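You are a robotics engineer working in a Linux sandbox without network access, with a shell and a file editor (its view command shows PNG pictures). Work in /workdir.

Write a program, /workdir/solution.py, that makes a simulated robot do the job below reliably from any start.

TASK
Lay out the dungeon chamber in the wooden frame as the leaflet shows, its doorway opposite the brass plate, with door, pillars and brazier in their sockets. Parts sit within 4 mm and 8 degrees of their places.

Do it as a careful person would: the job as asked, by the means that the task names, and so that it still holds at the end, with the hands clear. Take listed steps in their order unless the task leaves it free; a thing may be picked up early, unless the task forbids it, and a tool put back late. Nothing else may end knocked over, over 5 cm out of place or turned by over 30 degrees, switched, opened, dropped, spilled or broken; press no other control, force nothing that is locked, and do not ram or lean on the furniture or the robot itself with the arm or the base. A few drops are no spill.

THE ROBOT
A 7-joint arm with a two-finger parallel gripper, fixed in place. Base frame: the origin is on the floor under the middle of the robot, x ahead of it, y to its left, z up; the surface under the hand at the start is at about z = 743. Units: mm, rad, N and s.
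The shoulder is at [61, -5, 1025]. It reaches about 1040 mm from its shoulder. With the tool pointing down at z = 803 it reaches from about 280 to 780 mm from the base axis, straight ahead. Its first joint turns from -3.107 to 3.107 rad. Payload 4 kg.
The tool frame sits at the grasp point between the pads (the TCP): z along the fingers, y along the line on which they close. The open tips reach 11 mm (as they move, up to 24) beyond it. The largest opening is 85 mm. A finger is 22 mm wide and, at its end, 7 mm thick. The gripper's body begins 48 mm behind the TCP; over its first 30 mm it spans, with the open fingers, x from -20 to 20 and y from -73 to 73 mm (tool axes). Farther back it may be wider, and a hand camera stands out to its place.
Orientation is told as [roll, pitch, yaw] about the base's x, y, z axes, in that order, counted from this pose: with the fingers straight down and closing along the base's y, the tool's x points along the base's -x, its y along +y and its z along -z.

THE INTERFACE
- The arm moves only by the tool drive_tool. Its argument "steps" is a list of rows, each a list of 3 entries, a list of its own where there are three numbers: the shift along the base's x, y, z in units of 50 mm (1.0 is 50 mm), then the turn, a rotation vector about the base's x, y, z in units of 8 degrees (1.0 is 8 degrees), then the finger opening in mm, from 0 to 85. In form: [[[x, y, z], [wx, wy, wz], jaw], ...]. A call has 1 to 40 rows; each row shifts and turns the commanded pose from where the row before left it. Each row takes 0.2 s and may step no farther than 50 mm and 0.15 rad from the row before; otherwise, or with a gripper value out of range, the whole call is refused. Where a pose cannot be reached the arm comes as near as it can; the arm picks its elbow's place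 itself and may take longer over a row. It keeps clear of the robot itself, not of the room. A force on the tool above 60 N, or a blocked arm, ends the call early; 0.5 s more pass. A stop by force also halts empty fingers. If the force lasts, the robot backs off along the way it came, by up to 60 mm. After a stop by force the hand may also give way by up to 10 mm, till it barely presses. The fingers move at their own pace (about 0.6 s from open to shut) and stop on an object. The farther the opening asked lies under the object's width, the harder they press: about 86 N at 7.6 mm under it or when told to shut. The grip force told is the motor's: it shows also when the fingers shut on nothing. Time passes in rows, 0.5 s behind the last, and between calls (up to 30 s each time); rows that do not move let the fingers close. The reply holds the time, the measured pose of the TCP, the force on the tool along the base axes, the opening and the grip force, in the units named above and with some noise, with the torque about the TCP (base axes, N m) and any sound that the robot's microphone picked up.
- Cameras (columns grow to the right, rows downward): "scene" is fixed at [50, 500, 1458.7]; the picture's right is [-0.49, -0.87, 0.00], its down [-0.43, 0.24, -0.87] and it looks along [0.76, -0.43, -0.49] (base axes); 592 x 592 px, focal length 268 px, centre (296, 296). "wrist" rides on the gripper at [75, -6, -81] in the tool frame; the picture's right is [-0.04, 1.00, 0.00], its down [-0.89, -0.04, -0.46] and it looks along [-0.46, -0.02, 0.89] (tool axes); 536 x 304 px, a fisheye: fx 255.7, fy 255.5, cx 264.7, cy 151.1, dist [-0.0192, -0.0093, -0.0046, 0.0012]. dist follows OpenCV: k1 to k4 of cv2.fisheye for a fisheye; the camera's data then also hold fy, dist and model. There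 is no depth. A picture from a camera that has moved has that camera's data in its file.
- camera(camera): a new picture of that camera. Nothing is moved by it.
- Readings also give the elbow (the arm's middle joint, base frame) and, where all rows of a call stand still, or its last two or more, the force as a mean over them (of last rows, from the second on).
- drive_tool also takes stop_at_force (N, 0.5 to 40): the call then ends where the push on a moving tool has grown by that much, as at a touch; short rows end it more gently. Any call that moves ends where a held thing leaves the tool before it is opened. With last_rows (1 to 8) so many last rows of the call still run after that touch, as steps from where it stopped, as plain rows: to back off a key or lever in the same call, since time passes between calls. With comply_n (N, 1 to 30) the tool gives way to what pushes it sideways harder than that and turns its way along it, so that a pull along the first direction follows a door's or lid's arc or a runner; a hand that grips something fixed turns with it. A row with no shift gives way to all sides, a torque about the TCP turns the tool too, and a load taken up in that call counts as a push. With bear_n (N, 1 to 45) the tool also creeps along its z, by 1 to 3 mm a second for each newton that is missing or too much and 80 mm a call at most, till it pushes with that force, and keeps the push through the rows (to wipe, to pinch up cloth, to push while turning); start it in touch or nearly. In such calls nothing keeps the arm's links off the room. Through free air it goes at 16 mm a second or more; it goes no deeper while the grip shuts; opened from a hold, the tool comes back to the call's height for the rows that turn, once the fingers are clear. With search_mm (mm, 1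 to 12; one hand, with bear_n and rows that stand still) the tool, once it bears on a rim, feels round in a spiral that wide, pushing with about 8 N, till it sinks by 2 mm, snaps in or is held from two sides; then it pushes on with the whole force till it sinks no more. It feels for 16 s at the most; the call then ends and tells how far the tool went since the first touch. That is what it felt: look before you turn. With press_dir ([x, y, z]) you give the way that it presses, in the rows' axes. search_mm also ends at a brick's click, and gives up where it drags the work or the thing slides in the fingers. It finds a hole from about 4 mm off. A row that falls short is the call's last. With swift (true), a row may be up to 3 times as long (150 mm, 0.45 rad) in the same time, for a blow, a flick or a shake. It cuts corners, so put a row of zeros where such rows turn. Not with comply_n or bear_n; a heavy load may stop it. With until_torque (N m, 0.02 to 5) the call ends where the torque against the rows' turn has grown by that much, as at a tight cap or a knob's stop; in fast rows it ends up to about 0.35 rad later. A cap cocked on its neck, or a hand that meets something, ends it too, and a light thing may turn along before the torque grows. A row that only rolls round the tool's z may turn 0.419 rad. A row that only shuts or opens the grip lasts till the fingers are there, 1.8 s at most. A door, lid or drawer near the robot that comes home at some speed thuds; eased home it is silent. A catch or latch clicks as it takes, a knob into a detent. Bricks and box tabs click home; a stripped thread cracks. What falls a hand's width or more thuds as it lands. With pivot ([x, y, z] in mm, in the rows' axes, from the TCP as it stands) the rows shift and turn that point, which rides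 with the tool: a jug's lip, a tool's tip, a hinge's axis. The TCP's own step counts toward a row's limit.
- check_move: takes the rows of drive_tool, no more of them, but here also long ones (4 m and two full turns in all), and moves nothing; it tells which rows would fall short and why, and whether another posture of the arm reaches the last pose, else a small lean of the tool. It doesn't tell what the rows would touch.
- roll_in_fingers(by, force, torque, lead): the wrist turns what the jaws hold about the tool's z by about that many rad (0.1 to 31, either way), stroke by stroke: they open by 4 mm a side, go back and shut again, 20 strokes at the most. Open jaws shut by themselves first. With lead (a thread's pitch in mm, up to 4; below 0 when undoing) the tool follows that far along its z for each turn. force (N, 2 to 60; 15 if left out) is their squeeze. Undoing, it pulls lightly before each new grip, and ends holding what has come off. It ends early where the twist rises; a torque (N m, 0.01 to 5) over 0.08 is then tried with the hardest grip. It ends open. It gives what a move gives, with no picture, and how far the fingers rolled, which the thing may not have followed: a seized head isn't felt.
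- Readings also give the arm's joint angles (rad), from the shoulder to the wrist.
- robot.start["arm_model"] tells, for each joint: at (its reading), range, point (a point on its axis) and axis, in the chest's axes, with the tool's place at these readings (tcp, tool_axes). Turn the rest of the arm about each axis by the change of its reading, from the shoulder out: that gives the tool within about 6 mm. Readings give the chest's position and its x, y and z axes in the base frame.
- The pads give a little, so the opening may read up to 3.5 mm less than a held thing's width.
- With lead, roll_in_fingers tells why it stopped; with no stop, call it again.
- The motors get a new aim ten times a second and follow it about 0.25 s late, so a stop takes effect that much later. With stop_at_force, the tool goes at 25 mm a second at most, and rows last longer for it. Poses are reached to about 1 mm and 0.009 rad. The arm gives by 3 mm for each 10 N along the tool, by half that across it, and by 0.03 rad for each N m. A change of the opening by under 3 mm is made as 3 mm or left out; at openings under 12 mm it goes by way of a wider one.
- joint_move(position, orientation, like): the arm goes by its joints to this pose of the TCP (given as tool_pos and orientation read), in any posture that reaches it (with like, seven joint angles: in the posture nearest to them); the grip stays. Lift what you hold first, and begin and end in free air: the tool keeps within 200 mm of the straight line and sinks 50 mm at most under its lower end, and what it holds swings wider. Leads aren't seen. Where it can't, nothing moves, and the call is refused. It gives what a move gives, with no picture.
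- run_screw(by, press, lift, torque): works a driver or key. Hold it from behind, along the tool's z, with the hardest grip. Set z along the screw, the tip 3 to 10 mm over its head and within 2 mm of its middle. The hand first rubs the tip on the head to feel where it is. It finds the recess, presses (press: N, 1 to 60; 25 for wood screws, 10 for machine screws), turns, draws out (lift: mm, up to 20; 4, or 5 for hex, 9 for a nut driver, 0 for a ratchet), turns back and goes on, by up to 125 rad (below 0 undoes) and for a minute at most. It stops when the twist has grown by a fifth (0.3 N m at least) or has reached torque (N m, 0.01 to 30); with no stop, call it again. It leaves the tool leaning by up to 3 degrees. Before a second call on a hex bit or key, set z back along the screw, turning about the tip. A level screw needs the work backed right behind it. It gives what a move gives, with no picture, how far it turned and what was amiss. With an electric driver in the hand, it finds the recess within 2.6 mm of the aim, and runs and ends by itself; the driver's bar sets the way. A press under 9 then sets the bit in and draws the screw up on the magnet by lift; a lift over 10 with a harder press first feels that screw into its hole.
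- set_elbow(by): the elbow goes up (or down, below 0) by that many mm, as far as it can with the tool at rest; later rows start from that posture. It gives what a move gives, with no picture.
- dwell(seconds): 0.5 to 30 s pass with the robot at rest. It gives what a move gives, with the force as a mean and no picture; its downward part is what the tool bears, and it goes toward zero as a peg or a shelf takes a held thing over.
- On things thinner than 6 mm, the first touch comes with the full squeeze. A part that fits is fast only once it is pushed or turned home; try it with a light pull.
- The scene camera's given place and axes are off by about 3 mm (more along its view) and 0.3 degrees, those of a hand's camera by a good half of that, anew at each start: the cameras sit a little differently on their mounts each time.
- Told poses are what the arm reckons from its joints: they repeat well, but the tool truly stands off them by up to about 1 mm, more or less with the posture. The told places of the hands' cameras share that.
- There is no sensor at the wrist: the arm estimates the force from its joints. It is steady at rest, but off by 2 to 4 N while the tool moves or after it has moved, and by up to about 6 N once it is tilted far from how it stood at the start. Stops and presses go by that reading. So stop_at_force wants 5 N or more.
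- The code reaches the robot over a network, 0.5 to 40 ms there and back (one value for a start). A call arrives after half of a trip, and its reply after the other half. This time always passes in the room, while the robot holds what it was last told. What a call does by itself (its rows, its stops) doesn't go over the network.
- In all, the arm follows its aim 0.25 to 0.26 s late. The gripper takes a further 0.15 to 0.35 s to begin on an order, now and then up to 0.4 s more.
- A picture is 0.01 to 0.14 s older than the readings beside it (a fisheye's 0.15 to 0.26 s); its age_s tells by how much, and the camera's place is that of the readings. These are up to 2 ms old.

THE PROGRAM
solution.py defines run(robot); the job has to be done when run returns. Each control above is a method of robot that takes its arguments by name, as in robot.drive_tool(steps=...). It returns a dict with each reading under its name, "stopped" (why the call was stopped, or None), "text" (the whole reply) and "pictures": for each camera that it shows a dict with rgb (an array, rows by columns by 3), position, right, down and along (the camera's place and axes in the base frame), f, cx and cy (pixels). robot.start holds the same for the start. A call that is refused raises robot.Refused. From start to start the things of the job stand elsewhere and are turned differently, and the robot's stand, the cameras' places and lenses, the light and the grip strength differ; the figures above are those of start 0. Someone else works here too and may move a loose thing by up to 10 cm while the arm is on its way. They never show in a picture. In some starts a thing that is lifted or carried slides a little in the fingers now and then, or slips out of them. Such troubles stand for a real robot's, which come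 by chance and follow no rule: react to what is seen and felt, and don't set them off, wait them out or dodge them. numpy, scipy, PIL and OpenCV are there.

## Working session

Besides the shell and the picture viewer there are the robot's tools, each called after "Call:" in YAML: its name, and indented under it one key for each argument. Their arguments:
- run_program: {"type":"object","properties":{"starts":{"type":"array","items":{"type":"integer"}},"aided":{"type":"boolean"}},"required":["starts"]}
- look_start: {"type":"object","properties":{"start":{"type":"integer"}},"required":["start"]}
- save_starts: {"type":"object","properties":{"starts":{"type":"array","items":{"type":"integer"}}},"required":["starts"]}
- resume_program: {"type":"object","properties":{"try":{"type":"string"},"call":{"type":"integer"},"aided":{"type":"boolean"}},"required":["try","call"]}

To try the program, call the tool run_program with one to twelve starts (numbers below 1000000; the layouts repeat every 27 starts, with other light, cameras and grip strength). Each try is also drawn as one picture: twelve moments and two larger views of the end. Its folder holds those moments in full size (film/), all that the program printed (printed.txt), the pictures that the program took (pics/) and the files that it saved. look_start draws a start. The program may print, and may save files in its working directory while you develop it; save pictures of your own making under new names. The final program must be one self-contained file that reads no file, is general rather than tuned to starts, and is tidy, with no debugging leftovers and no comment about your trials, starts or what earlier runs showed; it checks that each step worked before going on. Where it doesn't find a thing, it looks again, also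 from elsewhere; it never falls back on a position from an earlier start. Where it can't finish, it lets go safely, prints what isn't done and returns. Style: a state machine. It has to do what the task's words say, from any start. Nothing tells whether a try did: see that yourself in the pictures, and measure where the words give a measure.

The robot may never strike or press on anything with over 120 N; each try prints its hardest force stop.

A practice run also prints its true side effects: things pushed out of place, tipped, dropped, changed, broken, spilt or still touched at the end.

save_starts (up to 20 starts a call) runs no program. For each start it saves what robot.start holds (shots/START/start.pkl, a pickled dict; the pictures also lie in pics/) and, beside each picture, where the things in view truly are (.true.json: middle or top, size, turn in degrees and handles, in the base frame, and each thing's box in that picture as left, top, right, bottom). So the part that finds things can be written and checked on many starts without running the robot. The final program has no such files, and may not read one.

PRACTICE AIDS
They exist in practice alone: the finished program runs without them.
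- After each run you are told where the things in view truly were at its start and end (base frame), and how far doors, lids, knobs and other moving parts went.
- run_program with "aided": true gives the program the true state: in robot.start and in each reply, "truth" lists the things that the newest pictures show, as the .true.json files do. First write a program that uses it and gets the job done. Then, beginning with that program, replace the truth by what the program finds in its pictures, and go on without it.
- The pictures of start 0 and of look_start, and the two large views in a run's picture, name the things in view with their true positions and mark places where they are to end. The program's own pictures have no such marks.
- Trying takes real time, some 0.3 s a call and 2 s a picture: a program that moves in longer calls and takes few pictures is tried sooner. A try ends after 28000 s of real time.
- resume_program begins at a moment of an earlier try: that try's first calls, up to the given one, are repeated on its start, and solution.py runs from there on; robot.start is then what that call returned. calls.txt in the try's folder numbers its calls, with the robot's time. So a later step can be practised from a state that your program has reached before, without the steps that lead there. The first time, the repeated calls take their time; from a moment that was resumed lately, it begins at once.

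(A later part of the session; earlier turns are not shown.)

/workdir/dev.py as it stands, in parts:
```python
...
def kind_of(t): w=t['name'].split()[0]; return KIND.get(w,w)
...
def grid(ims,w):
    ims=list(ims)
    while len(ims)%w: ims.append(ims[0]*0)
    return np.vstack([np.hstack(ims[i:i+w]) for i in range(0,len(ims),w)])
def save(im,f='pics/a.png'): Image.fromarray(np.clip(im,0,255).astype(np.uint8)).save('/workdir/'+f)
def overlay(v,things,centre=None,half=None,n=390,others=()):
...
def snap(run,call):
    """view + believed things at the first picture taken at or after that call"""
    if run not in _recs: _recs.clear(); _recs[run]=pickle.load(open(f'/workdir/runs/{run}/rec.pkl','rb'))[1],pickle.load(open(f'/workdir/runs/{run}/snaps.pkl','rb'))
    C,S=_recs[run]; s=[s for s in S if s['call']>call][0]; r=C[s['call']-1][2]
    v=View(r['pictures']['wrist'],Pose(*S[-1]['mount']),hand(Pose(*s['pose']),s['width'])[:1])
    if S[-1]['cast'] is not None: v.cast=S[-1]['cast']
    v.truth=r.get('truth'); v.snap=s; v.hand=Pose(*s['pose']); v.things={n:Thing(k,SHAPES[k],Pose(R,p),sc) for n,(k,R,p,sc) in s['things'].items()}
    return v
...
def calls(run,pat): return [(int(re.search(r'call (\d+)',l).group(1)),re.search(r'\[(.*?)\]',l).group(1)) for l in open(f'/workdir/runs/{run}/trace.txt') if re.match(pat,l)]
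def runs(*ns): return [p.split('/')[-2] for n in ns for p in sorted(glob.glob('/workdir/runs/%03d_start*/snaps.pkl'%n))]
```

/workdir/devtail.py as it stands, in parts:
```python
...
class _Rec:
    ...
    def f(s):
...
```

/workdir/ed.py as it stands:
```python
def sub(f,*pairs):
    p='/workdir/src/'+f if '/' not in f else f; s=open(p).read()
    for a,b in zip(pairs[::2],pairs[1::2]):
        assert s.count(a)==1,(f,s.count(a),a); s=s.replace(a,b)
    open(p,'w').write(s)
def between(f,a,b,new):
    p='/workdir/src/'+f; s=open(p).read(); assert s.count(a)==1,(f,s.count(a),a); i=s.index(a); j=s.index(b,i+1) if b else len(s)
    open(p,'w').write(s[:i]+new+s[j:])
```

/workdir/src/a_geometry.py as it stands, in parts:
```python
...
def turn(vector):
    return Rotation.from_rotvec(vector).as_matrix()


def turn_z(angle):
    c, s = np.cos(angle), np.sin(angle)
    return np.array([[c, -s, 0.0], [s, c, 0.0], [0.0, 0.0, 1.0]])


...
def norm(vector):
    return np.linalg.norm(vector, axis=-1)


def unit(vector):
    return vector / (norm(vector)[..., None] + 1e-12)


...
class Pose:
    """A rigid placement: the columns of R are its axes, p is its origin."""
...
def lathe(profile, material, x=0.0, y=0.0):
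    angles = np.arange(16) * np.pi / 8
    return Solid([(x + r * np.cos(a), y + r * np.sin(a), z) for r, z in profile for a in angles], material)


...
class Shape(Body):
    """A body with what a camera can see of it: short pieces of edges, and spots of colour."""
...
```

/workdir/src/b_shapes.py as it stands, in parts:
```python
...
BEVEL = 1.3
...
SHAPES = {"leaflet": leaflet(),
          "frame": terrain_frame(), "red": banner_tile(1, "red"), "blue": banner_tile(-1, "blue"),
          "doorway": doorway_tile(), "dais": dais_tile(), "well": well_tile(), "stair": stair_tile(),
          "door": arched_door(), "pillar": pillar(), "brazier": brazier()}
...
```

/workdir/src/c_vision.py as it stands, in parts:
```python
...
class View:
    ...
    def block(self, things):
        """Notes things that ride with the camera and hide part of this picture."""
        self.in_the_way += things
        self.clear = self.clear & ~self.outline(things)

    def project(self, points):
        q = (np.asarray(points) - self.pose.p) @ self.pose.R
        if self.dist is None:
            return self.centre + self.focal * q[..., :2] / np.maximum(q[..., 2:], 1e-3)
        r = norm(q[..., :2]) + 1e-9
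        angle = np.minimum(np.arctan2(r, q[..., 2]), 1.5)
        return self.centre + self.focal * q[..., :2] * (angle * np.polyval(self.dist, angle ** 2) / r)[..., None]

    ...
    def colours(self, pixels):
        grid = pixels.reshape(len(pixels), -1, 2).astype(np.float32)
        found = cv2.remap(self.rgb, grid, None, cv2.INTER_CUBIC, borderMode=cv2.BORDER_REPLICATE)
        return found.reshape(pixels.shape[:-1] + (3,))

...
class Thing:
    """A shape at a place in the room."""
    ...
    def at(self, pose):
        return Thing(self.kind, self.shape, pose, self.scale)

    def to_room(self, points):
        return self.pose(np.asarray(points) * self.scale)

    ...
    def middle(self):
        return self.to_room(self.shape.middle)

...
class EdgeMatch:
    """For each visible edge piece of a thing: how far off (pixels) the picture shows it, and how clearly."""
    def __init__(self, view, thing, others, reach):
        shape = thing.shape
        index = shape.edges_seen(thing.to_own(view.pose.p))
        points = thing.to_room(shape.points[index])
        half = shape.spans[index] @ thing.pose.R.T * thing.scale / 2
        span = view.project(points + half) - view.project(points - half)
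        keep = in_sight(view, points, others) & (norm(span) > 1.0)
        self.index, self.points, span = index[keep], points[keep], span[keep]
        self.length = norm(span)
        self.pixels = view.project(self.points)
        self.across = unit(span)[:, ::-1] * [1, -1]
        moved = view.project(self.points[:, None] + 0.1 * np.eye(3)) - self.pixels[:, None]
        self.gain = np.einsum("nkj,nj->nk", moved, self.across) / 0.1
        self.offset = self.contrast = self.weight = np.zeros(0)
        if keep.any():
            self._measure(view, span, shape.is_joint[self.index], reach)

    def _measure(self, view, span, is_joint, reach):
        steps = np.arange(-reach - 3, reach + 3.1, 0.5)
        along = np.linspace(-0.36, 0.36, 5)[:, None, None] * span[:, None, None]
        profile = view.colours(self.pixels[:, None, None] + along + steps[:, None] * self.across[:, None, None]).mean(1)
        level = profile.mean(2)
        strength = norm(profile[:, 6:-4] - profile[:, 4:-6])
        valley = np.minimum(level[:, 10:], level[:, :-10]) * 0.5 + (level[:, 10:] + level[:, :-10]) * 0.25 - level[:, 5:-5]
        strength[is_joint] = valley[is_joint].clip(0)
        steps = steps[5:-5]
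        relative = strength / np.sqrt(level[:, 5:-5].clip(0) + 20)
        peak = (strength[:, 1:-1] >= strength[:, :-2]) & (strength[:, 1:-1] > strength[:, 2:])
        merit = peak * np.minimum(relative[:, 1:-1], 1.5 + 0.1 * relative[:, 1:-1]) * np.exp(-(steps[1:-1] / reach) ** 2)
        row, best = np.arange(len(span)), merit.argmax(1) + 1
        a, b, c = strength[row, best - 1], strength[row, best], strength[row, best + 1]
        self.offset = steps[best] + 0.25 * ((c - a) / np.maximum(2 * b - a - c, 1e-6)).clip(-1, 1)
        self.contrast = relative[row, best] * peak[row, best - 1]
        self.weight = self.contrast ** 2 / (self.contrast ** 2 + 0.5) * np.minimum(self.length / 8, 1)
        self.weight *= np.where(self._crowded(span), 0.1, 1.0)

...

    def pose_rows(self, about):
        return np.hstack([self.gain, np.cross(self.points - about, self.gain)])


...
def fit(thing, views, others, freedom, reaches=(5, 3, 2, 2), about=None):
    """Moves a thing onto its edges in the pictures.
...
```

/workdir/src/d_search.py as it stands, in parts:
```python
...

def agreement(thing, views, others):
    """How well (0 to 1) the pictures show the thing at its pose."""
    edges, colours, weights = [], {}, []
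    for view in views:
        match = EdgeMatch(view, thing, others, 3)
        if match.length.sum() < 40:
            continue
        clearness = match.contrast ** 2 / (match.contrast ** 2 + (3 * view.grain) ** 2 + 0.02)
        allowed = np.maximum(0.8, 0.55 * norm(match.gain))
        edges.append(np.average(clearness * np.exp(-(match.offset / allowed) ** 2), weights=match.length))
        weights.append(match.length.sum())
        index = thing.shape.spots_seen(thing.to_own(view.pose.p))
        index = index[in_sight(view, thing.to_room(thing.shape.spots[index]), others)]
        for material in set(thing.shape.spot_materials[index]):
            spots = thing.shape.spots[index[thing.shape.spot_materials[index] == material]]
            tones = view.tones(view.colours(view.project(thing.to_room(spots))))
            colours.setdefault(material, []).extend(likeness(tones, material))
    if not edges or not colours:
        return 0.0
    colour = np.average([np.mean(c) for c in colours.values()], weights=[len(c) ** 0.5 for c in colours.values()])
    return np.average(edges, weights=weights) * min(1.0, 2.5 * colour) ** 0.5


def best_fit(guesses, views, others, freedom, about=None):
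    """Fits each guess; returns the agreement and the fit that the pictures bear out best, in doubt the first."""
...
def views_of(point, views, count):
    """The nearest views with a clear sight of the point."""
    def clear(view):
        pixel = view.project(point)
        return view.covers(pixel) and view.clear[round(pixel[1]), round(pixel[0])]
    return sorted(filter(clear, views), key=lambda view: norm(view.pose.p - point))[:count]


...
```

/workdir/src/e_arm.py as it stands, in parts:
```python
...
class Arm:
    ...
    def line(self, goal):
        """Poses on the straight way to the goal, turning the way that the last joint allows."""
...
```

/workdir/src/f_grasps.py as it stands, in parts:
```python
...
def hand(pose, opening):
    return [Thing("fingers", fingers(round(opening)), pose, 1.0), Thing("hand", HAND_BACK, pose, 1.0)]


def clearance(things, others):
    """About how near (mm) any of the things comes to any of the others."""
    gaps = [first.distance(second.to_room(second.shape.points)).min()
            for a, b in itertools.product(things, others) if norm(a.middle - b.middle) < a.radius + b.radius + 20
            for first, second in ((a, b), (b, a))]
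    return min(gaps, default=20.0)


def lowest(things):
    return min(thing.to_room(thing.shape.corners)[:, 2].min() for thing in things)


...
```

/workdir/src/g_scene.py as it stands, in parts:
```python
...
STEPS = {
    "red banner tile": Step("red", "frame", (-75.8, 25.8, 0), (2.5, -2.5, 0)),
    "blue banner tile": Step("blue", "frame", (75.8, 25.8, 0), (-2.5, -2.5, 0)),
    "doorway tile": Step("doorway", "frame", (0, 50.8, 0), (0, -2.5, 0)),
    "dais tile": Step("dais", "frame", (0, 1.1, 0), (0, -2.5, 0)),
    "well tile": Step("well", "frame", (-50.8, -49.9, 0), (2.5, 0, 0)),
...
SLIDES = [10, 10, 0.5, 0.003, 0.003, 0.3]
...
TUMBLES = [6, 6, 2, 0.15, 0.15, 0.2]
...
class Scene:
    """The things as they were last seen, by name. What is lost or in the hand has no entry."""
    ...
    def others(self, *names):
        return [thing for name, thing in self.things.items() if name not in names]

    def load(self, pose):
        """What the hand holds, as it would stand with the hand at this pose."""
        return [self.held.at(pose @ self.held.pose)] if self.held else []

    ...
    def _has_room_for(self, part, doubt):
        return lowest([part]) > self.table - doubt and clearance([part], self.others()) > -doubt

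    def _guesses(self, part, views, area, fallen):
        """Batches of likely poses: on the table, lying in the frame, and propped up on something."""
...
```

```bash
cd /workdir && grep -v -E "move|jaw" runs/019_start6/trace.txt | cut -c1-165 | awk '/^[A-Z]/{printf "\n%s",$0; next}{printf " |%s",$0}' | sed 's/  */ /g' | cut -c1-260
```

```text
NEXT_STEP [None] call 1 t 323 cpu 1
PLAN [door] call 1 t 323 cpu 1 | cost 18.6 width 46.6 hold [ 0. 1.7 33.8] stopover [520. 340. 741.1] q [-0.5 1.3 0. 0.6 0. 0.9 -0.1] tilt 0
APPROACH [door] call 1 t 323 cpu 1 | see door True q0.60 d [ 0.2 -0.8 0.1] [ 0.5 -0. -1.1] err [-0.8 0.2 -0.2] yaw 0.4 tilt 0/0
TAKE [door] call 4 t 328 cpu 1 | see door True q0.78 d [-0. 0.3 -0. ] [-0.2 0.1 0.5] err [-0.7 -0.1 -0.2] yaw -0.1 tilt 0/0
CARRY [door] call 7 t 334 cpu 1
AIM [door] call 9 t 339 cpu 1 | held q0.00/0.00 d [-0. 0. 0.] [0. 0. 0.] err [-0.4 -0.9 -0.3] yaw 0.5 tilt 0/1
AIM [door] call 11 t 343 cpu 1 | held q0.00/0.00 d [-0. 0. 0.] [0. 0. 0.] err [-0.3 -0.3 0. ] yaw 0.2 tilt 0/0
LOWER [door] call 12 t 343 cpu 2 | offset [ 0. 0.1 -0.1] F [-1.2 0.7 1.5] misses
LET_GO [door] call 14 t 347 cpu 2
CHECK [door] call 16 t 350 cpu 2 | see door True q0.60 d [-0.1 -0.8 0. ] [-0.2 0.1 0.4] err [-0.7 -0.9 -0.1] yaw -0.1 tilt 0/0
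PLAN [door] call 17 t 350 cpu 2 | cost 2.9 width 10.3 hold [ 0.4 0. 49.9] stopover None q [-0.7 0.8 0. 1.5 0.2 0.8 -1.1] tilt 0
APPROACH [door] call 17 t 350 cpu 2 | see door True q0.47 d [ 0.2 -1.6 0. ] [-0.2 0. 1.3] err [-0. 0.6 -0.2] yaw -1.4 tilt 0/0
TAKE [door] call 21 t 356 cpu 2 | see door True q0.62 d [0.4 0.3 0.1] [ 0.1 -0. -0.6] err [ 0.3 0.2 -0.2] yaw -0.8 tilt 0/0
INJECTED DROP
LOST [door] call 28 t 369 cpu 2
SEARCH [door] call 28 t 369 cpu 2 | see door True q0.62 err [-1.2 0.2 0.5] yaw -0.2 tilt 95/93
PLAN [door] call 34 t 380 cpu 5 | cost 15.3 width 46.6 hold [ 0. -15.7 28.3] stopover [411.6 413.4 749.2] q [-0.9 0.9 0. 1.5 0. 0.8 -1.4] tilt 95
APPROACH [door] call 34 t 380 cpu 6 | see door True q0.64 d [-0.4 -1.2 0.1] [-0. 0. -0.6] err [-0.9 1.7 0.3] yaw 0.3 tilt 95/93
TAKE [door] call 36 t 389 cpu 6 | see door True q0.70 d [0.3 0.9 1.2] [0. 0.1 0. ] err [-1.1 0.8 -0.7] yaw 0.3 tilt 95/93
CARRY [door] call 39 t 396 cpu 6
AIM [door] call 41 t 399 cpu 6 | held q0.00/0.00 d [-0. 0. 0.] [0. 0. 0.] err [-1.7 0.1 -0.3] yaw -0.1 tilt 93/91
AIM [door] call 43 t 403 cpu 6 | held q0.00/0.00 d [-0. 0. 0.] [0. 0. 0.] err [-1.4 0.6 -0.2] yaw -0.1 tilt 93/92
LOWER [door] call 44 t 403 cpu 6 | offset [-0. 0.2 0.6] F [ 0.6 -0.6 -0.9] misses
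LET_GO [door] call 46 t 406 cpu 6
CHECK [door] call 48 t 409 cpu 6 | see door True q0.71 d [0.7 0. 0.1] [-0. 0. 0.] err [-0.8 0.1 -0.5] yaw -0.3 tilt 93/93
PLAN [door] call 49 t 409 cpu 6 | cost 42.1 width 46.6 hold [ 0. -16.5 41.1] stopover [440. 400. 741.1] q [-0.4 1.3 0. 0.8 -0.7 1.7 2.4] tilt 93
APPROACH [door] call 49 t 409 cpu 6 | see door True q0.69 d [ 0.3 -0.6 0.4] [-0.1 0. 0.1] err [-1.5 -0.4 -0.5] yaw -0.5 tilt 93/93
TAKE [door] call 52 t 418 cpu 7 | see door True q0.69 d [-0.8 -0.1 -1.5] [ 0.1 -0. -0.1] err [-0.1 -1.2 -0.2] yaw -0.4 tilt 93/93
CARRY [door] call 55 t 425 cpu 7
AIM [door] call 57 t 430 cpu 7 | held q0.00/0.00 d [0. 0. 0.] [0. 0. 0.] err [-0.1 -0.5 1.9] yaw -0.6 tilt 0/1
AIM [door] call 59 t 435 cpu 7 | held q0.00/0.00 d [0. 0. 0.] [0. 0. 0.] err [ 0.8 -0.2 1.3] yaw -0.6 tilt 0/1
LOWER [door] call 60 t 435 cpu 7 | offset [-0.2 1.1 1.6] F [ 0.1 -2. -1.2] misses
LET_GO [door] call 62 t 438 cpu 7
CHECK [door] call 64 t 441 cpu 7 | see door True q0.64 d [-0.1 -0.5 0.3] [0.6 0. 0.8] err [ 0.9 -1. -0.3] yaw -1.3 tilt 0/0
PLAN [door] call 65 t 441 cpu 7 | cost 2.9 width 10.3 hold [ 0.4 0. 49.9] stopover None q [-0.8 0.8 0. 1.6 -0.1 0.6 0.4] tilt 0
APPROACH [door] call 65 t 441 cpu 7 | see door True q0.66 d [-0.1 -1.6 -0.2] [ 0.1 -0. -1.1] err [-0.6 -0.4 -0.1] yaw -0.1 tilt 0/0
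TAKE [door] call 68 t 447 cpu 7 | see door True q0.71 d [ 0. -0.4 -0.1] [-0.1 -0. -0.4] err [-1. -0.1 -0. ] yaw 0.3 tilt 0/0
CARRY [door] call 71 t 453 cpu 7
AIM [door] call 73 t 460 cpu 7 | held q0.00/0.00 d [-0. 0. 0.] [0. 0. 0.] err [-0.8 0.1 0.4] yaw 0.4 tilt 1/1 | see frame True q0.55 d [ 1.1 0.1 -1.5] [-0.1 0.1 -0.4] err [ 0.3 -1. 2.3] yaw 0.0 tilt 0/0 | see doorway tile True q0.64 d [ 0. 0.1 -0. ] [ 0.1 0. -
AIM [door] call 75 t 465 cpu 10 | held q0.00/0.00 d [-0. 0. 0.] [0. 0. 0.] err [0.1 0.3 0.7] yaw -0.4 tilt 0/0 | see frame True q0.55 d [-0.6 0.2 0.8] [-0. -0.1 0.2] err [-0. -0.6 1.5] yaw -0.2 tilt 0/0 | see doorway tile True q0.72 d [-0.1 -0.1 -0. ] [-0. 0. 
LOWER [door] call 76 t 465 cpu 11 | offset [-0.3 0.3 -0.5] F [ 1.7 -1.2 -0.5] misses
PRESS [door] call 78 t 471 cpu 11 | offset [-0.3 0.5 -0.7] F [-0.1 -2.1 5.1] misses
LET_GO [door] call 80 t 473 cpu 11
CHECK [door] call 82 t 477 cpu 11 | see door True q0.72 d [-0.5 0.4 -0.1] [-0.9 -0.4 -0.7] err [-0.2 0.4 0.7] yaw 0.7 tilt 1/0
NEXT_STEP [door] call 83 t 477 cpu 11
PLAN [left pillar] call 83 t 477 cpu 11 | cost 0.0 width 18.7 hold [ 0. 0. 59.] stopover None q [0.5 0.9 0. 1.2 0. 1. 0.7] tilt 0
APPROACH [left pillar] call 83 t 477 cpu 12 | see left pillar True q0.57 d [ 0.4 -0.1 -0. ] [ 0. 0. -0.3] err [-0.5 -0.3 -0.1] yaw 1.1 tilt 0/0
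TAKE [left pillar] call 86 t 481 cpu 12 | see left pillar True q0.65 d [-0.5 -0.9 -0.1] [-0.1 0. 1.9] err [-1.2 0.6 0. ] yaw -0.9 tilt 0/0
INJECTED DROP
LOST [left pillar] call 93 t 495 cpu 12
SEARCH [left pillar] call 93 t 495 cpu 12 | see left pillar True q0.58 err [-0.1 -0.3 2.1] yaw -41.9 tilt 92/90
PLAN [left pillar] call 99 t 506 cpu 34 | cost 27.4 width 18.7 hold [-17.6 0. -3.2] stopover [503. 65.1 750.7] q [-0.2 1. 0. 1.1 0. 1.1 -0.5] tilt 92
APPROACH [left pillar] call 99 t 506 cpu 39 | see left pillar True q0.59 d [ 0.9 -0.6 -0.1] [ 0. -0. -0.5] err [ 0.9 -0.1 2.3] yaw -41.5 tilt 92/90
TAKE [left pillar] call 101 t 538 cpu 39 | see left pillar True q0.55 d [ 0.5 -0. -0.1] [ 0. -0. 1.1] err [1.6 0.3 2.3] yaw -42.7 tilt 92/90
CARRY [left pillar] call 104 t 544 cpu 39
AIM [left pillar] call 106 t 550 cpu 39 | held q0.71/0.76 d [-1.2 -0.3 2.6] [ 0.8 -0.8 -0.1] err [-0.3 -1.1 0.7] yaw -23.2 tilt 90/89
AIM [left pillar] call 108 t 554 cpu 40 | held q0.77/0.79 d [ 0.2 0. -0.2] [0. 0.1 0.1] err [-0.8 -0.3 1. ] yaw -29.4 tilt 91/90
LOWER [left pillar] call 109 t 554 cpu 40 | offset [-0.1 0.8 0.8] F [0.5 0.1 0.7] misses
LET_GO [left pillar] call 111 t 557 cpu 40
CHECK [left pillar] call 113 t 560 cpu 40 | see left pillar True q0.46 d [-0.5 -0.5 -0. ] [ 0. -0. 0.7] err [-1.2 -0.9 0.6] yaw -1.1 tilt 90/90
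PLAN [left pillar] call 114 t 560 cpu 40 | cost 26.5 width 18.7 hold [-20.8 0. 64.3] stopover [500. 60. 741.1] q [ 0.2 1.1 0. 1.2 -0.4 1.4 2.6] tilt 90
APPROACH [left pillar] call 114 t 560 cpu 40 | see left pillar False q0.43 
SEARCH [left pillar] call 117 t 564 cpu 40 | see left pillar False q0.46 
SEARCH_TABLE [left pillar] call 123 t 575 cpu 53 | see left pillar True q0.41 err [-0.2 -1.6 0.6] yaw -28.3 tilt 92/90
SEARCH [left pillar] call 138 t 604 cpu 81 | see left pillar False q0.54 
SEARCH_TABLE [left pillar] call 144 t 646 cpu 92 | see left pillar True q0.40 err [-1.2 0.1 2.1] yaw -21.1 tilt 90/90
SEARCH [left pillar] call 159 t 675 cpu 121 | see left pillar False q0.58 
SEARCH_TABLE [left pillar] call 165 t 717 cpu 133 | see left pillar True q0.42 err [-0.7 -1.6 0.4] yaw -18.7 tilt 91/90
SEARCH [left pillar] call 180 t 747 cpu 167 | see left pillar False q0.57 
GIVE_UP [left pillar] call 186 t 791 cpu 181
```

```bash
cd /workdir && cat > tr.sh <<'E'
#!/bin/sh
# tr.sh RUN [from-pattern] : compact trace
awk -v p="${2:-.}" '$0~p{f=1} f' runs/$1/trace.txt | grep -v -E "move|jaw|held q0.00" | awk '/^[A-Z]/{printf "\n%s",$0; next}{printf " |%s",$0}' | sed -E 's/  */ /g; s/ d \[[^]]*\] \[[^]]*\]//g; s/ t [0-9]+ cpu/ cpu/; s/ misses$//' | cut -c1-${3:-200}
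E
chmod +x tr.sh; cat > t1.py <<'E'
from dev import *
R='019_start6'
P=snap(R,114).things['left pillar']
ims=[]
for c in (111,114,117,119,121,139):
    v=snap(R,c); oth=[t for n,t in v.things.items() if n!='left pillar']
    q,p=best_fit([P],[v],oth,SLIDES); print(c,round(q,2),v.grain, norm(v.pose.p-P.middle))
    ims.append(overlay(v,[],P.middle,42,330)); ims.append(overlay(v,[p],P.middle,42,330))
save(grid(ims,4))
E
python3 t1.py
```

```text
111 0.46 0.10569356 184.05096238071937
114 0.43 0.12869975 232.95115390536995
117 0.44 0.11697921 221.0951056314498
119 0.55 0.10749549 219.46245239390953
121 0.41 0.12178018 219.26214799375748
139 0.36 0.12814091 220.14874959559853
```

View /workdir/pics/a.png

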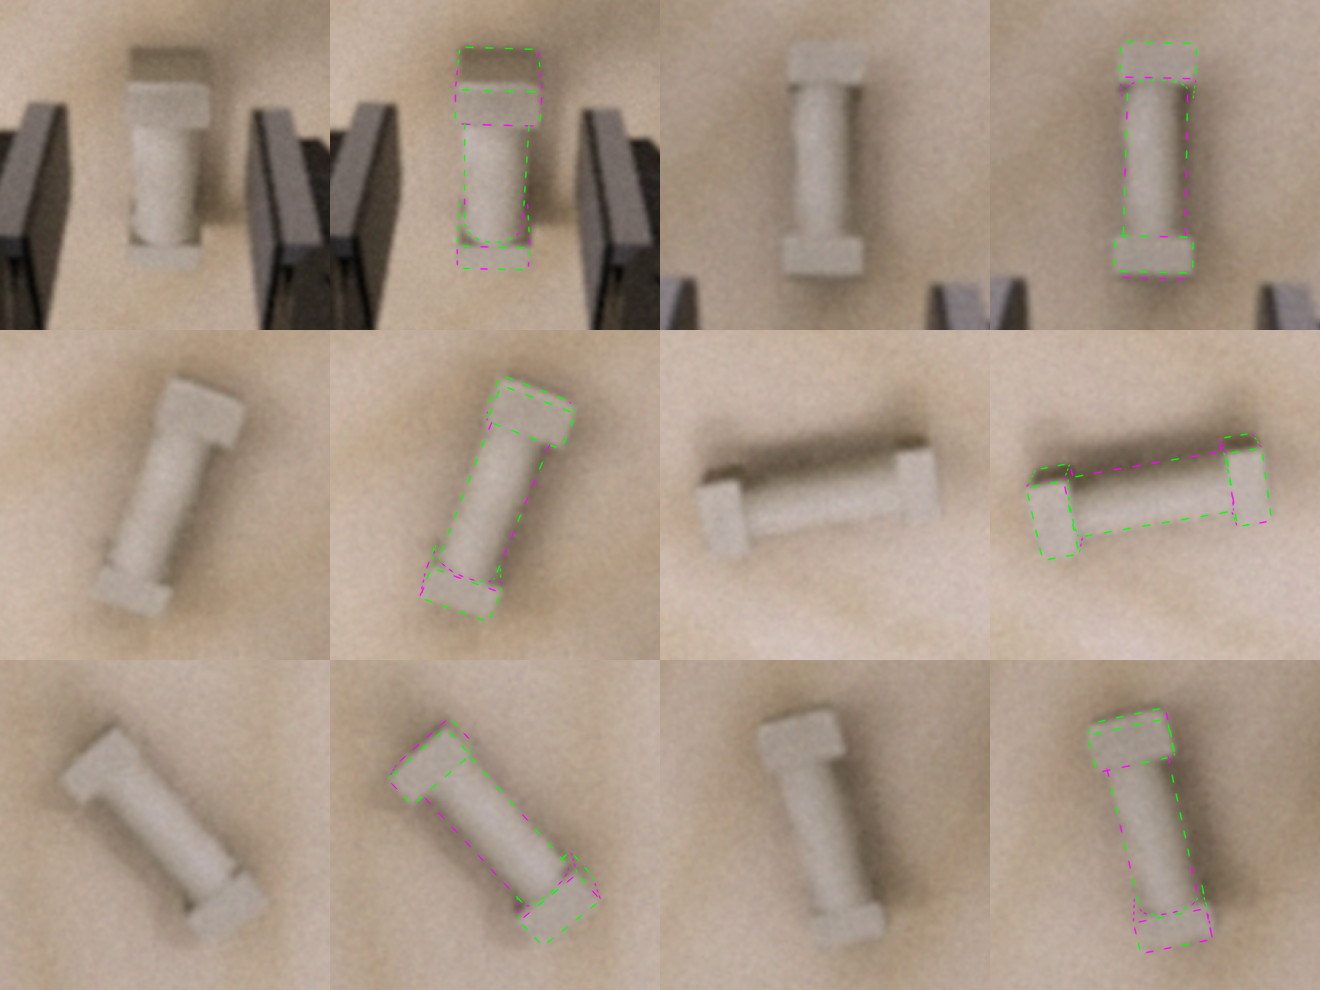

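```bash
cd /workdir && cat > t2.py <<'E'
from dev import *
np.set_printoptions(precision=0,suppress=True)
import sys
for R in runs(*map(int,sys.argv[1:])):
    if 'left the tool' not in open(f'runs/{R}/trace.txt').read(): continue
    C=pickle.load(open(f'runs/{R}/rec.pkl','rb'))[1]
    for c,name in calls(R,'LOST'):
        c0=[k for k,n in calls(R,'CARRY') if k<c][-1]
        p0=np.array(C[c0-1][2]['tool_pos']); p=np.array(C[c-1][2]['tool_pos'])
        T=[t for n,k,r in C[c:c+8] if n=='camera' for t in r['truth']]
        t=min([t for t in T if kind_of(t)==STEPS[name].kind],key=lambda t:norm(t['centre']-p)); f=[t for t in T if kind_of(t)=='frame'][0]
        print(R,name,'moved',p-p0,'dt %.1f'%(C[c-1][2]['clock']-C[c0-1][2]['clock']),'landed',(t['centre']-p)[:2],'tilt',t['tilt'],'in frame axes',(turn_z(-np.radians(f['yaw']))@(np.array(t['centre'])-f['centre']))[:2])
E
python3 t2.py 12 13 14 18
cat > t1.py <<'E'
from dev import *
ims=[]
for R,cs,ref in (('014_start7',(209,211,216,218),218),('014_start7',(240,242,246,250),250),('019_start6',(99,101,106,108),101)):
  P=snap(R,ref).things['right pillar' if '7' in R else 'left pillar']
  for c in cs:
    v=snap(R,c); m=P.middle if c<106 or c>200 else v.hand.p+v.hand.R[:,0]*10
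    im=overlay(v,[],m,42,300); k=300/(2*42*v.focal[0]/norm(m-v.pose.p))
    if m is not None and (c<106 or c>200): cv2.circle(im,tuple(((v.project(P.pose.p)-v.project(m))*k+150).astype(int)),2,(255,0,0),-1)
    ims.append(im)
save(grid(ims,4))
E
python3 t1.py
```

```text
013_start2 dais tile moved [ 1. -0. 56.] dt 1.2 landed [0. 1.] tilt 0 in frame axes [-302. -110.]
013_start2 stair tile moved [-0. -0. 60.] dt 1.3 landed [-9. 10.] tilt 0 in frame axes [244.  57.]
013_start4 stair tile moved [  77. -174.   90.] dt 3.5 landed [-11.  88.] tilt 0 in frame axes [-160. -101.]
014_start7 right pillar moved [ -20. -202.   96.] dt 3.9 landed [-33. -49.] tilt 0 in frame axes [-67.  15.]
014_start7 right pillar moved [ 84. -51.  95.] dt 3.2 landed [120.  51.] tilt 0 in frame axes [-67.  15.]
018_start10 dais tile moved [ 32. -86.  97.] dt 3.0 landed [-25.  63.] tilt 0 in frame axes [-326. -113.]
018_start10 stair tile moved [ 0. -0. 96.] dt 1.6 landed [-0. 23.] tilt 0 in frame axes [251.  87.]
018_start11 blue banner tile moved [ 0.  0. 76.] dt 1.4 landed [ 4. 11.] tilt 0 in frame axes [162. 240.]Traceback (most recent call last):
  File "/workdir/t1.py", line 4, in <module>
    P=snap(R,ref).things['right pillar' if '7' in R else 'left pillar']
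      ~~~~~~~~~~~~~~~~~~^^^^^^^^^^^^^^^^^^^^^^^^^^^^^^^^^^^^^^^^^^^^^^^
KeyError: 'right pillar'
```

View /workdir/pics/a.png

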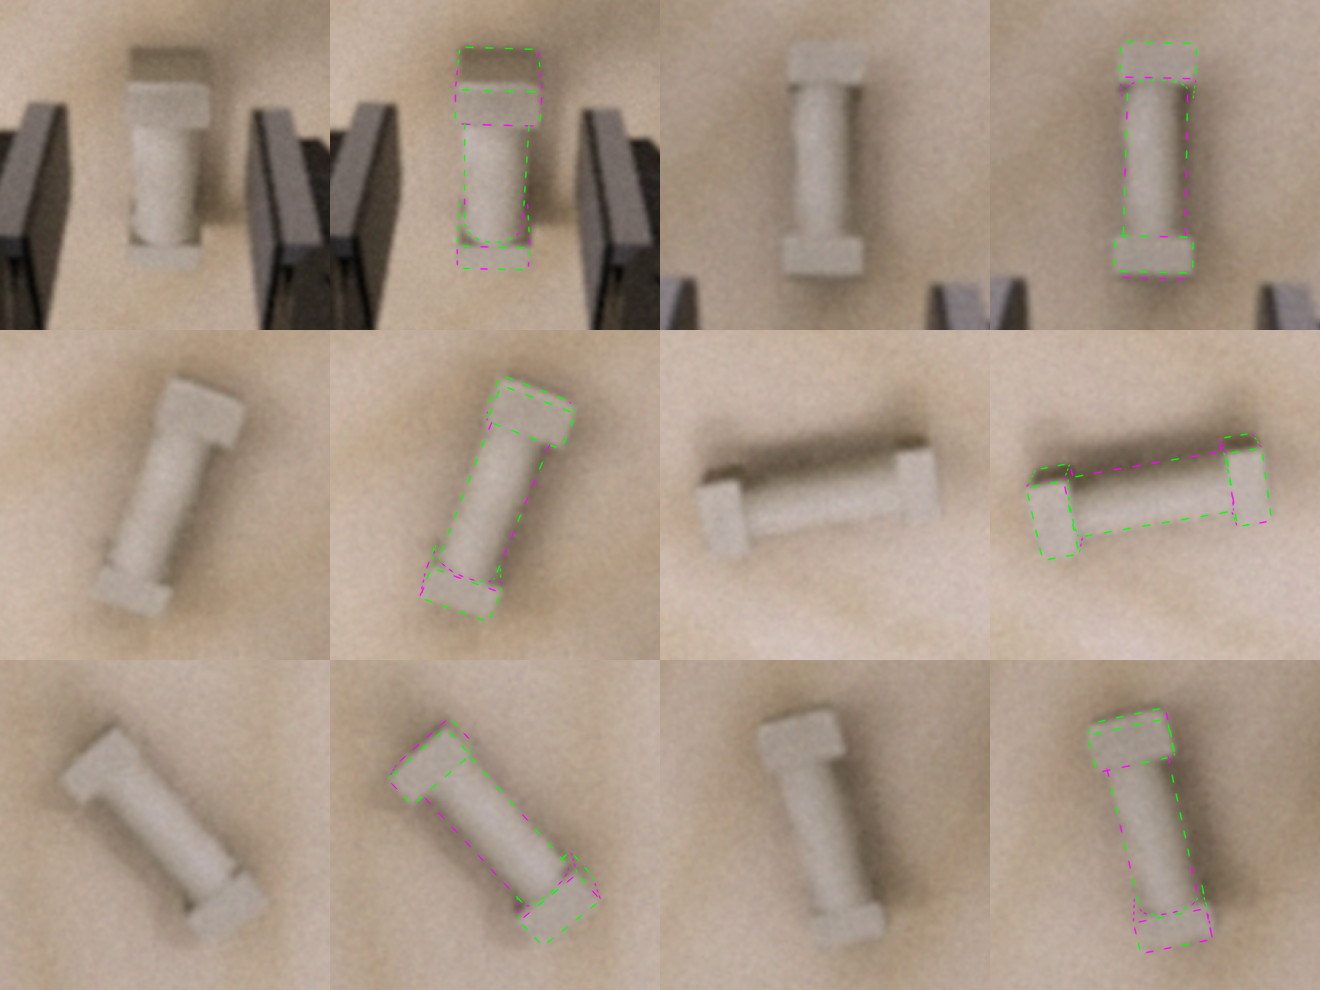

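```bash
cd /workdir && cat > t1.py <<'E'
from dev import *
ims=[]
for R,cs,ref in (('014_start7',(209,211,216,218),218),('014_start7',(240,242,246,249),249),('019_start6',(99,101,104,106),101)):
  if ref==249: ref=[c for c,n in calls(R,'TAKE') if c>246][0]; cs=cs[:3]+(ref,)
  P=snap(R,ref).things['right pillar' if 't7' in R else 'left pillar']
  for c in cs:
    v=snap(R,c); m=P.middle if c<104 or c>200 else v.hand.p+v.hand.R[:,0]*20
    im=overlay(v,[],m,42,300); k=300/(2*42*v.focal[0]/norm(m-v.pose.p))
    if m is not None and (c<104 or c>200): cv2.circle(im,tuple(((v.project(P.pose.p)-v.project(m))*k+150).astype(int)),2,(255,0,0),-1)
    ims.append(im)
save(grid(ims,4))
E
python3 t1.py
```

```text
(no output)
```

View /workdir/pics/a.png

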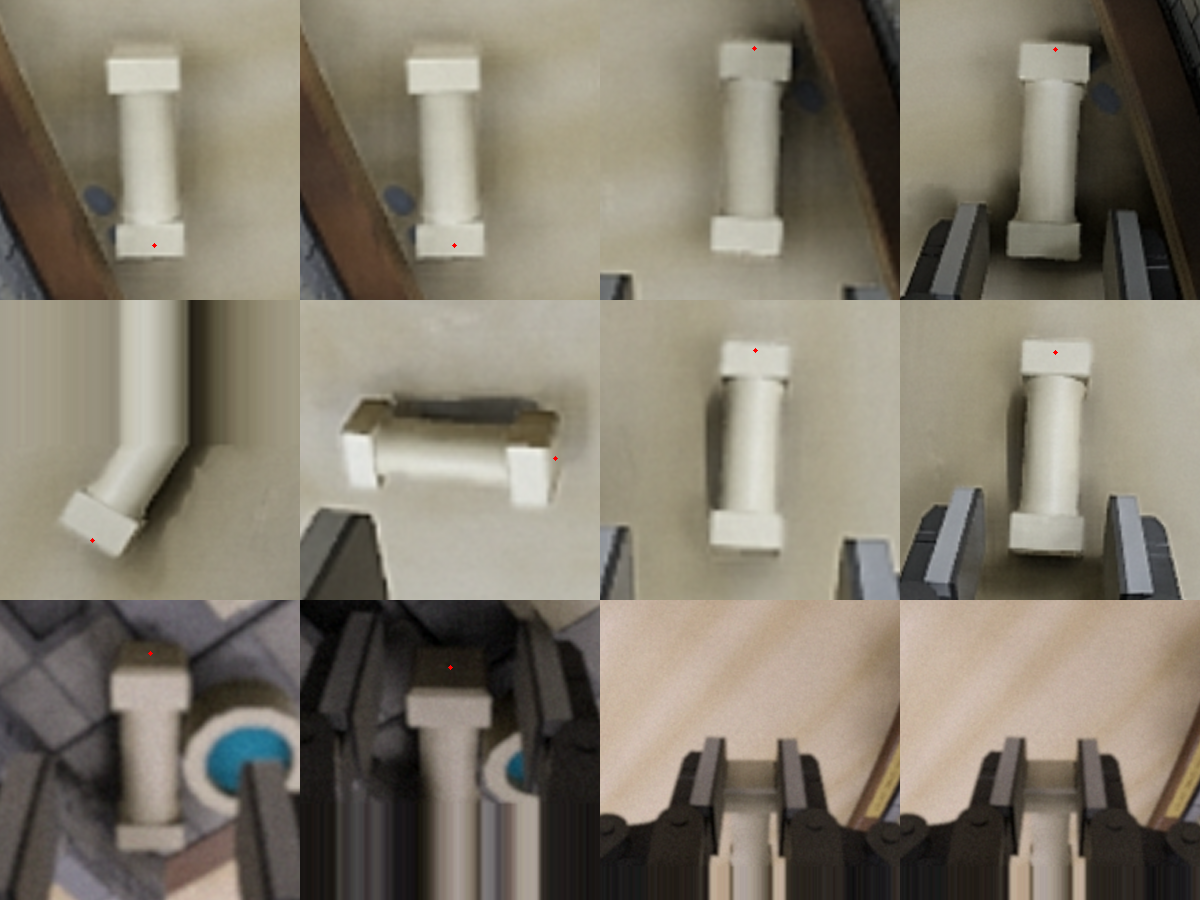

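```bash
cd /workdir && cat > t1.py <<'E'
from dev import *
R='014_start7'; ims=[]
for cs,ref in (((209,213,218),218),((242,244,248),None)):
  if ref is None: ref=[c for c,n in calls(R,'TAKE') if c>246][0]; cs=cs[:2]+(ref,)
  P=snap(R,ref).things['right pillar']
  V=[snap(R,c) for c in cs]
  for v in V:
    p=fit(P,[v],[],SLIDES)
    up=np.rint(p.pose.R[2]); side=np.cross(up,[0,0,1])
    z,y=np.meshgrid(np.arange(-5,61,.11),np.arange(-13,13,.11))
    im=v.colours(v.project(p.to_room(9*up+z[...,None]*Z+y[...,None]*side))); im=((im-im.mean())*2+140).clip(0,255).astype(np.uint8).copy()
    for k in (0,10,48,56): cv2.line(im,(int((k+5)/.11),0),(int((k+5)/.11),25),(255,0,0),1);cv2.line(im,(int((k+5)/.11),110),(int((k+5)/.11),125),(255,0,0),1)
    ims.append(im)
save(grid(ims,2))
E
python3 t1.py
```

```text
(no output)
```

View /workdir/pics/a.png

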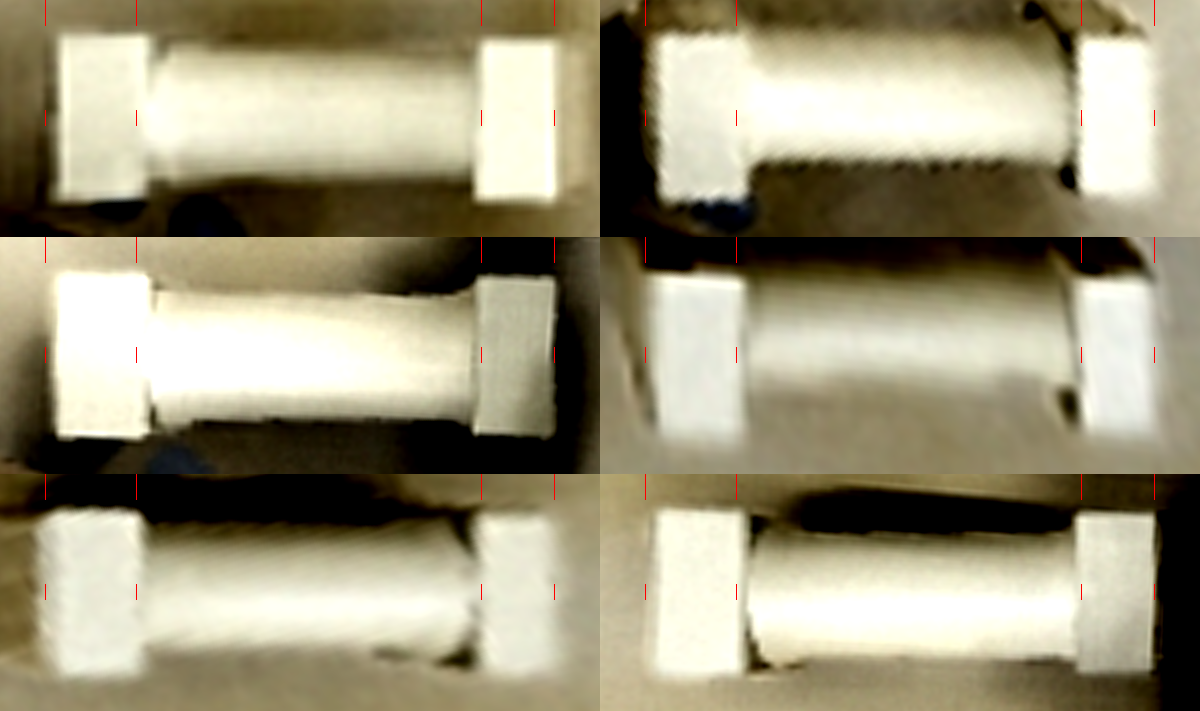

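```bash
cd /workdir && cat > t4.py <<'E'
from dev import *
np.set_printoptions(precision=3,suppress=True,linewidth=200)
D=[]
for R in runs(14):
    for c,n in calls(R,'TAKE|APPROACH'):
        if 'pillar' in n:
            v=snap(R,c); P=v.things[n]
            if P.pose.tilt<.1: D.append(('up',[v],P))
for R,cs,ref,n in (('014_start7',(197,199,201),206,'right pillar'),('014_start7',(209,212,214),218,'right pillar'),('014_start7',(216,),218,'right pillar'),('014_start7',(218,),218,'right pillar'),('014_start7',(240,242,244),246,'right pillar'),('014_start7',(246,),246,'right pillar'),('014_start7',(249,),246,'right pillar'),('019_start6',(93,95,97),99,'left pillar'),('019_start6',(99,),99,'left pillar'),('019_start6',(111,),114,'left pillar'),('019_start6',(114,),114,'left pillar'),('019_start6',(117,119,121),114,'left pillar'),('019_start6',(138,140,142),114,'left pillar')):
    D.append(('ly',[snap(R,c) for c in cs],snap(R,ref).things[n]))
def mk(b,f,c,t,r0,r1): return Shape([block(9,9,b,f,'sand'),lathe([(r0,f),(r1,c)],'sand'),block(8.9,8.9,c,t,'sand')])
for par in [(1.3,10.1,47.7,55.9,7.35,7.35),(0,10,48,56,7.35,7.35),(1.3,11.3,47.7,55.9,7.35,7.35),(1,11,47.8,56,7.35,7.35),(0.5,10.7,47.7,55.9,7.35,7.35),(0.5,10.7,47.7,55.9,7,7),(0.5,10.7,47.7,55.9,7.7,7.7)]:
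    sh=mk(*par); Q={'up':[],'ly':[]}
    for k,V,P in D:
        p=Thing('pillar',sh,P.pose,P.scale); fl=p.at(p.pose@Pose(turn([np.pi,0,0]),[0,0,(par[0]+par[3])*p.scale]))
        Q[k].append([best_fit([g],V,[],SLIDES)[0] for g in (p,fl)])
    u,l=np.array(Q['up']),np.array(Q['ly'])
    print(par,'up',u.mean(0),'wins %.2f'%np.mean(u[:,0]>u[:,1]),'ly',l.mean(0),np.rint(100*(l[:,0]-l[:,1])))
E
python3 t4.py
```

```text
(1.3, 10.1, 47.7, 55.9, 7.35, 7.35) up [0.675 0.661] wins 0.75 ly [0.568 0.54 ] [ 6.  2.  2.  5.  6. -3. -1.  3.  2.  5.  1.  5.  3.]
(0, 10, 48, 56, 7.35, 7.35) up [0.658 0.636] wins 0.69 ly [0.53  0.501] [ 10.   6.  -2. -13.  11.  -2.  -6.   5.   2.   9.   7.   4.   6.]
(1.3, 11.3, 47.7, 55.9, 7.35, 7.35) up [0.651 0.623] wins 0.81 ly [0.59 0.51] [10.  8. 15. 13. 12.  4.  4.  5. 10.  6.  5.  7.  5.]
(1, 11, 47.8, 56, 7.35, 7.35) up [0.658 0.629] wins 0.81 ly [0.593 0.507] [12.  8. 19. 10. 15.  4.  2.  4. 10.  7.  7.  7.  7.]
(0.5, 10.7, 47.7, 55.9, 7.35, 7.35) up [0.659 0.63 ] wins 0.81 ly [0.579 0.498] [12.  8. 16. 11. 15.  4. -2.  6.  6.  9.  8.  6.  7.]
(0.5, 10.7, 47.7, 55.9, 7, 7) up [0.658 0.613] wins 0.94 ly [0.561 0.483] [11.  6. 17.  7. 16.  3. -0.  5.  7. 10.  7.  6.  7.]
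(0.5, 10.7, 47.7, 55.9, 7.7, 7.7) up [0.648 0.626] wins 0.78 ly [0.544 0.467] [12.  7. 10. 13. 15.  5. -2.  6.  5.  9.  8.  4.  7.]
```

```bash
cd /workdir && cat > e1.py <<'E'
from ed import *
between('b_shapes.py','    return Shape([block(9, 9, BEVEL, 10.1','def brazier','''    return Shape([block(9, 9, 1, 11, "sand"), lathe([(7.25, 11), (7.25, 47.8)], "sand"), block(8.9, 8.9, 47.8, 56, "sand")])


''')
E
python3 e1.py; cat > t5.py <<'E'
from dev import *
def scene_of(v):
    s=Scene.__new__(Scene); s.things=dict(v.things); s.seated=list(v.snap['seated']); s.table=v.snap['table']; s.scale=v.snap['scale']; return s
if __name__=='__main__':
  for R,c in [('019_start6',28),('019_start6',93),('019_start6',117),('014_start7',197),('014_start7',240),('018_start10',calls('018_start10','SEARCH')[1][0]),('018_start11',calls('018_start11','SEARCH')[0][0])]:
    V=[snap(R,c)]; V+=[snap(R,V[-1].snap['call'])]; V+=[snap(R,V[-1].snap['call'])]
    name=[n for k,n in calls(R,'SEARCH') if k==c][0]
    s=scene_of(snap(R,114 if c==117 else V[-1].snap['call'])); m=s.things[name].middle[:2]; out=[]
    for kind in ('pillar','door','brazier','dais','well'):
        t=time.time(); o=[]
        for G in s._guesses(Thing(kind,SHAPES[kind],Pose(),s.scale),V,(m-150,m+150),True):
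            F=[best_fit([g],V,s.others(),TUMBLES) for g in G]
            o.append('%.2f'%max([q for q,p in F if s._has_room_for(p,3)]+[0]))
        out.append(kind+' '+'/'.join(o))
    print(R,c,*out,sep='  ')
E
python3 t5.py
```

```text
019_start6  28  pillar 0.30/0.00/0.00  door 0.39/0.00/0.00  brazier 0.19/0.00/0.00  dais 0.34/0.00/0.00  well 0.14/0.00/0.00
019_start6  93  pillar 0.16/0.35/0.42  door 0.19/0.35/0.41  brazier 0.18/0.27/0.38  dais 0.18/0.51/0.51  well 0.00/0.00/0.29
019_start6  117  pillar 0.25/0.42/0.33  door 0.25/0.49/0.47  brazier 0.17/0.59/0.49  dais 0.22/0.39/0.54  well 0.16/0.75/0.42
014_start7  197  pillar 0.22/0.50/0.51  door 0.29/0.51/0.66  brazier 0.20/0.25/0.32  dais 0.18/0.37/0.77  well 0.13/0.45/0.35
014_start7  240  pillar 0.20/0.48/0.39  door 0.28/0.30/0.35  brazier 0.14/0.26/0.34  dais 0.23/0.39/0.47  well 0.17/0.80/0.72
018_start10  149  pillar 0.26/0.34/0.45  door 0.30/0.40/0.52  brazier 0.31/0.38/0.51  dais 0.35/0.61/0.51  well 0.21/0.52/0.57
018_start11  56  pillar 0.31/0.35/0.43  door 0.35/0.42/0.42  brazier 0.22/0.28/0.40  dais 0.34/0.51/0.51  well 0.25/0.40/0.47
```

```bash
cd /workdir && cat > e1.py <<'E'
from ed import *
between('c_vision.py','        self.weight *= np.where(self._crowded','    def pose_rows','''        self.weight *= np.where(self.neighbours(self) > 1, 0.1, 1.0)

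    def neighbours(self, match):
        """For each piece: how many pieces of that match lie so close beside it that they blur into one."""
        between = match.pixels[None] - self.pixels[:, None]
        aside, ahead = (np.abs(np.einsum("ijk,ik->ij", between, way)) for way in (self.across, self.along))
        parallel = np.abs(self.across @ match.across.T) > 0.9
        return (parallel & (aside < 2.5) & (ahead < 0.3 * (self.length[:, None] + match.length))).sum(1)

''')
sub('c_vision.py','''        self.index, self.points, span = index[keep], points[keep], span[keep]
        self.length = norm(span)
''','''        self.hidden_length = norm(span[~keep]).sum()
        self.index, self.points, span = index[keep], points[keep], span[keep]
        self.length, self.along = norm(span), unit(span)
''','self.across = unit(span)[:, ::-1]','self.across = self.along[:, ::-1]')
sub('d_search.py','''def agreement(thing, views, others):
    """How well (0 to 1) the pictures show the thing at its pose."""
''','''def agreement(thing, views, others, their_edges=None):
    """How well (0 to 1) the pictures show the thing at its pose.

    Given the others' edges in each view, only those edges count that nothing but this thing explains.
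    """
''','''        edges.append(np.average(clearness * np.exp(-(match.offset / allowed) ** 2), weights=match.length))
''','''        if their_edges:
            clearness *= sum(map(match.neighbours, their_edges[view])) == 0
            clearness *= match.length.sum() / (match.length.sum() + match.hidden_length)
        edges.append(np.average(clearness * np.exp(-(match.offset / allowed) ** 2), weights=match.length))
''')
sub('g_scene.py','''        return lowest([part]) > self.table - doubt and clearance([part], self.others()) > -doubt''','''        """Whether the part rests on something without being sunk in it."""
        return abs(min(lowest([part]) - self.table, clearance([part], self.others()))) < doubt''')
E
python3 e1.py; sed -i 's/_has_room_for/_rests/g' src/g_scene.py; cat > t5.py <<'E'
from dev import *
def scene_of(v):
    s=Scene.__new__(Scene); s.things=dict(v.things); s.seated=list(v.snap['seated']); s.table=v.snap['table']; s.scale=v.snap['scale']; return s
if __name__=='__main__':
  for R,c in [('019_start6',28),('019_start6',93),('019_start6',117),('014_start7',197),('014_start7',240),('018_start10',calls('018_start10','SEARCH')[1][0]),('018_start11',calls('018_start11','SEARCH')[0][0])]:
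    V=[snap(R,c)]; V+=[snap(R,V[-1].snap['call'])]; V+=[snap(R,V[-1].snap['call'])]
    name=[n for k,n in calls(R,'SEARCH') if k==c][0]
    s=scene_of(snap(R,114 if c==117 else V[-1].snap['call'])); m=s.things[name].middle[:2]; out=[]
    O=s.others(name); E={v:[EdgeMatch(v,o,[x for x in O if x is not o],3) for o in O] for v in V}
    q,p=best_fit([s.things[name]],V,O,TUMBLES); out.append('TRUE %s %.2f>%.2f'%(p.kind,q,agreement(p,V,O,E)))
    O=s.others(); E={v:[EdgeMatch(v,o,[x for x in O if x is not o],3) for o in O] for v in V}
    for kind in ('pillar','door','brazier','dais','well'):
        t=time.time(); o=[]
        for G in s._guesses(Thing(kind,SHAPES[kind],Pose(),s.scale),V,(m-150,m+150),True):
            F=[best_fit([g],V,s.others(),TUMBLES) for g in G]
            o.append('%.2f'%max([agreement(p,views_of(p.middle,V,4),O,E) for q,p in F if s._rests(p,3)]+[0]))
        out.append(kind+' '+'/'.join(o))
    print(R,c,*out,sep='  ')
E
python3 t5.py
```

```text
019_start6  28  TRUE door 0.62>0.55  pillar 0.30/0.00/0.00  door 0.35/0.00/0.00  brazier 0.19/0.00/0.00  dais 0.33/0.00/0.00  well 0.14/0.00/0.00
019_start6  93  TRUE pillar 0.53>0.46  pillar 0.16/0.12/0.11  door 0.16/0.08/0.15  brazier 0.17/0.10/0.18  dais 0.15/0.04/0.07  well 0.00/0.00/0.15
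019_start6  117  TRUE pillar 0.44>0.43  pillar 0.25/0.18/0.29  door 0.23/0.21/0.19  brazier 0.16/0.15/0.16  dais 0.22/0.10/0.14  well 0.13/0.14/0.16
014_start7  197  TRUE pillar 0.63>0.57  pillar 0.22/0.19/0.30  door 0.26/0.21/0.26  brazier 0.19/0.08/0.11  dais 0.18/0.03/0.08  well 0.10/0.00/0.17
014_start7  240  TRUE pillar 0.72>0.63  pillar 0.20/0.24/0.16  door 0.24/0.15/0.17  brazier 0.14/0.16/0.16  dais 0.23/0.15/0.16  well 0.14/0.17/0.17
018_start10  149  TRUE stair 0.72>0.71  pillar 0.26/0.38/0.29  door 0.28/0.28/0.28  brazier 0.24/0.27/0.32  dais 0.29/0.19/0.17  well 0.12/0.23/0.21
018_start11  56  TRUE blue 0.69>0.69  pillar 0.27/0.24/0.29  door 0.30/0.23/0.24  brazier 0.20/0.13/0.20  dais 0.24/0.23/0.26  well 0.19/0.25/0.19
```

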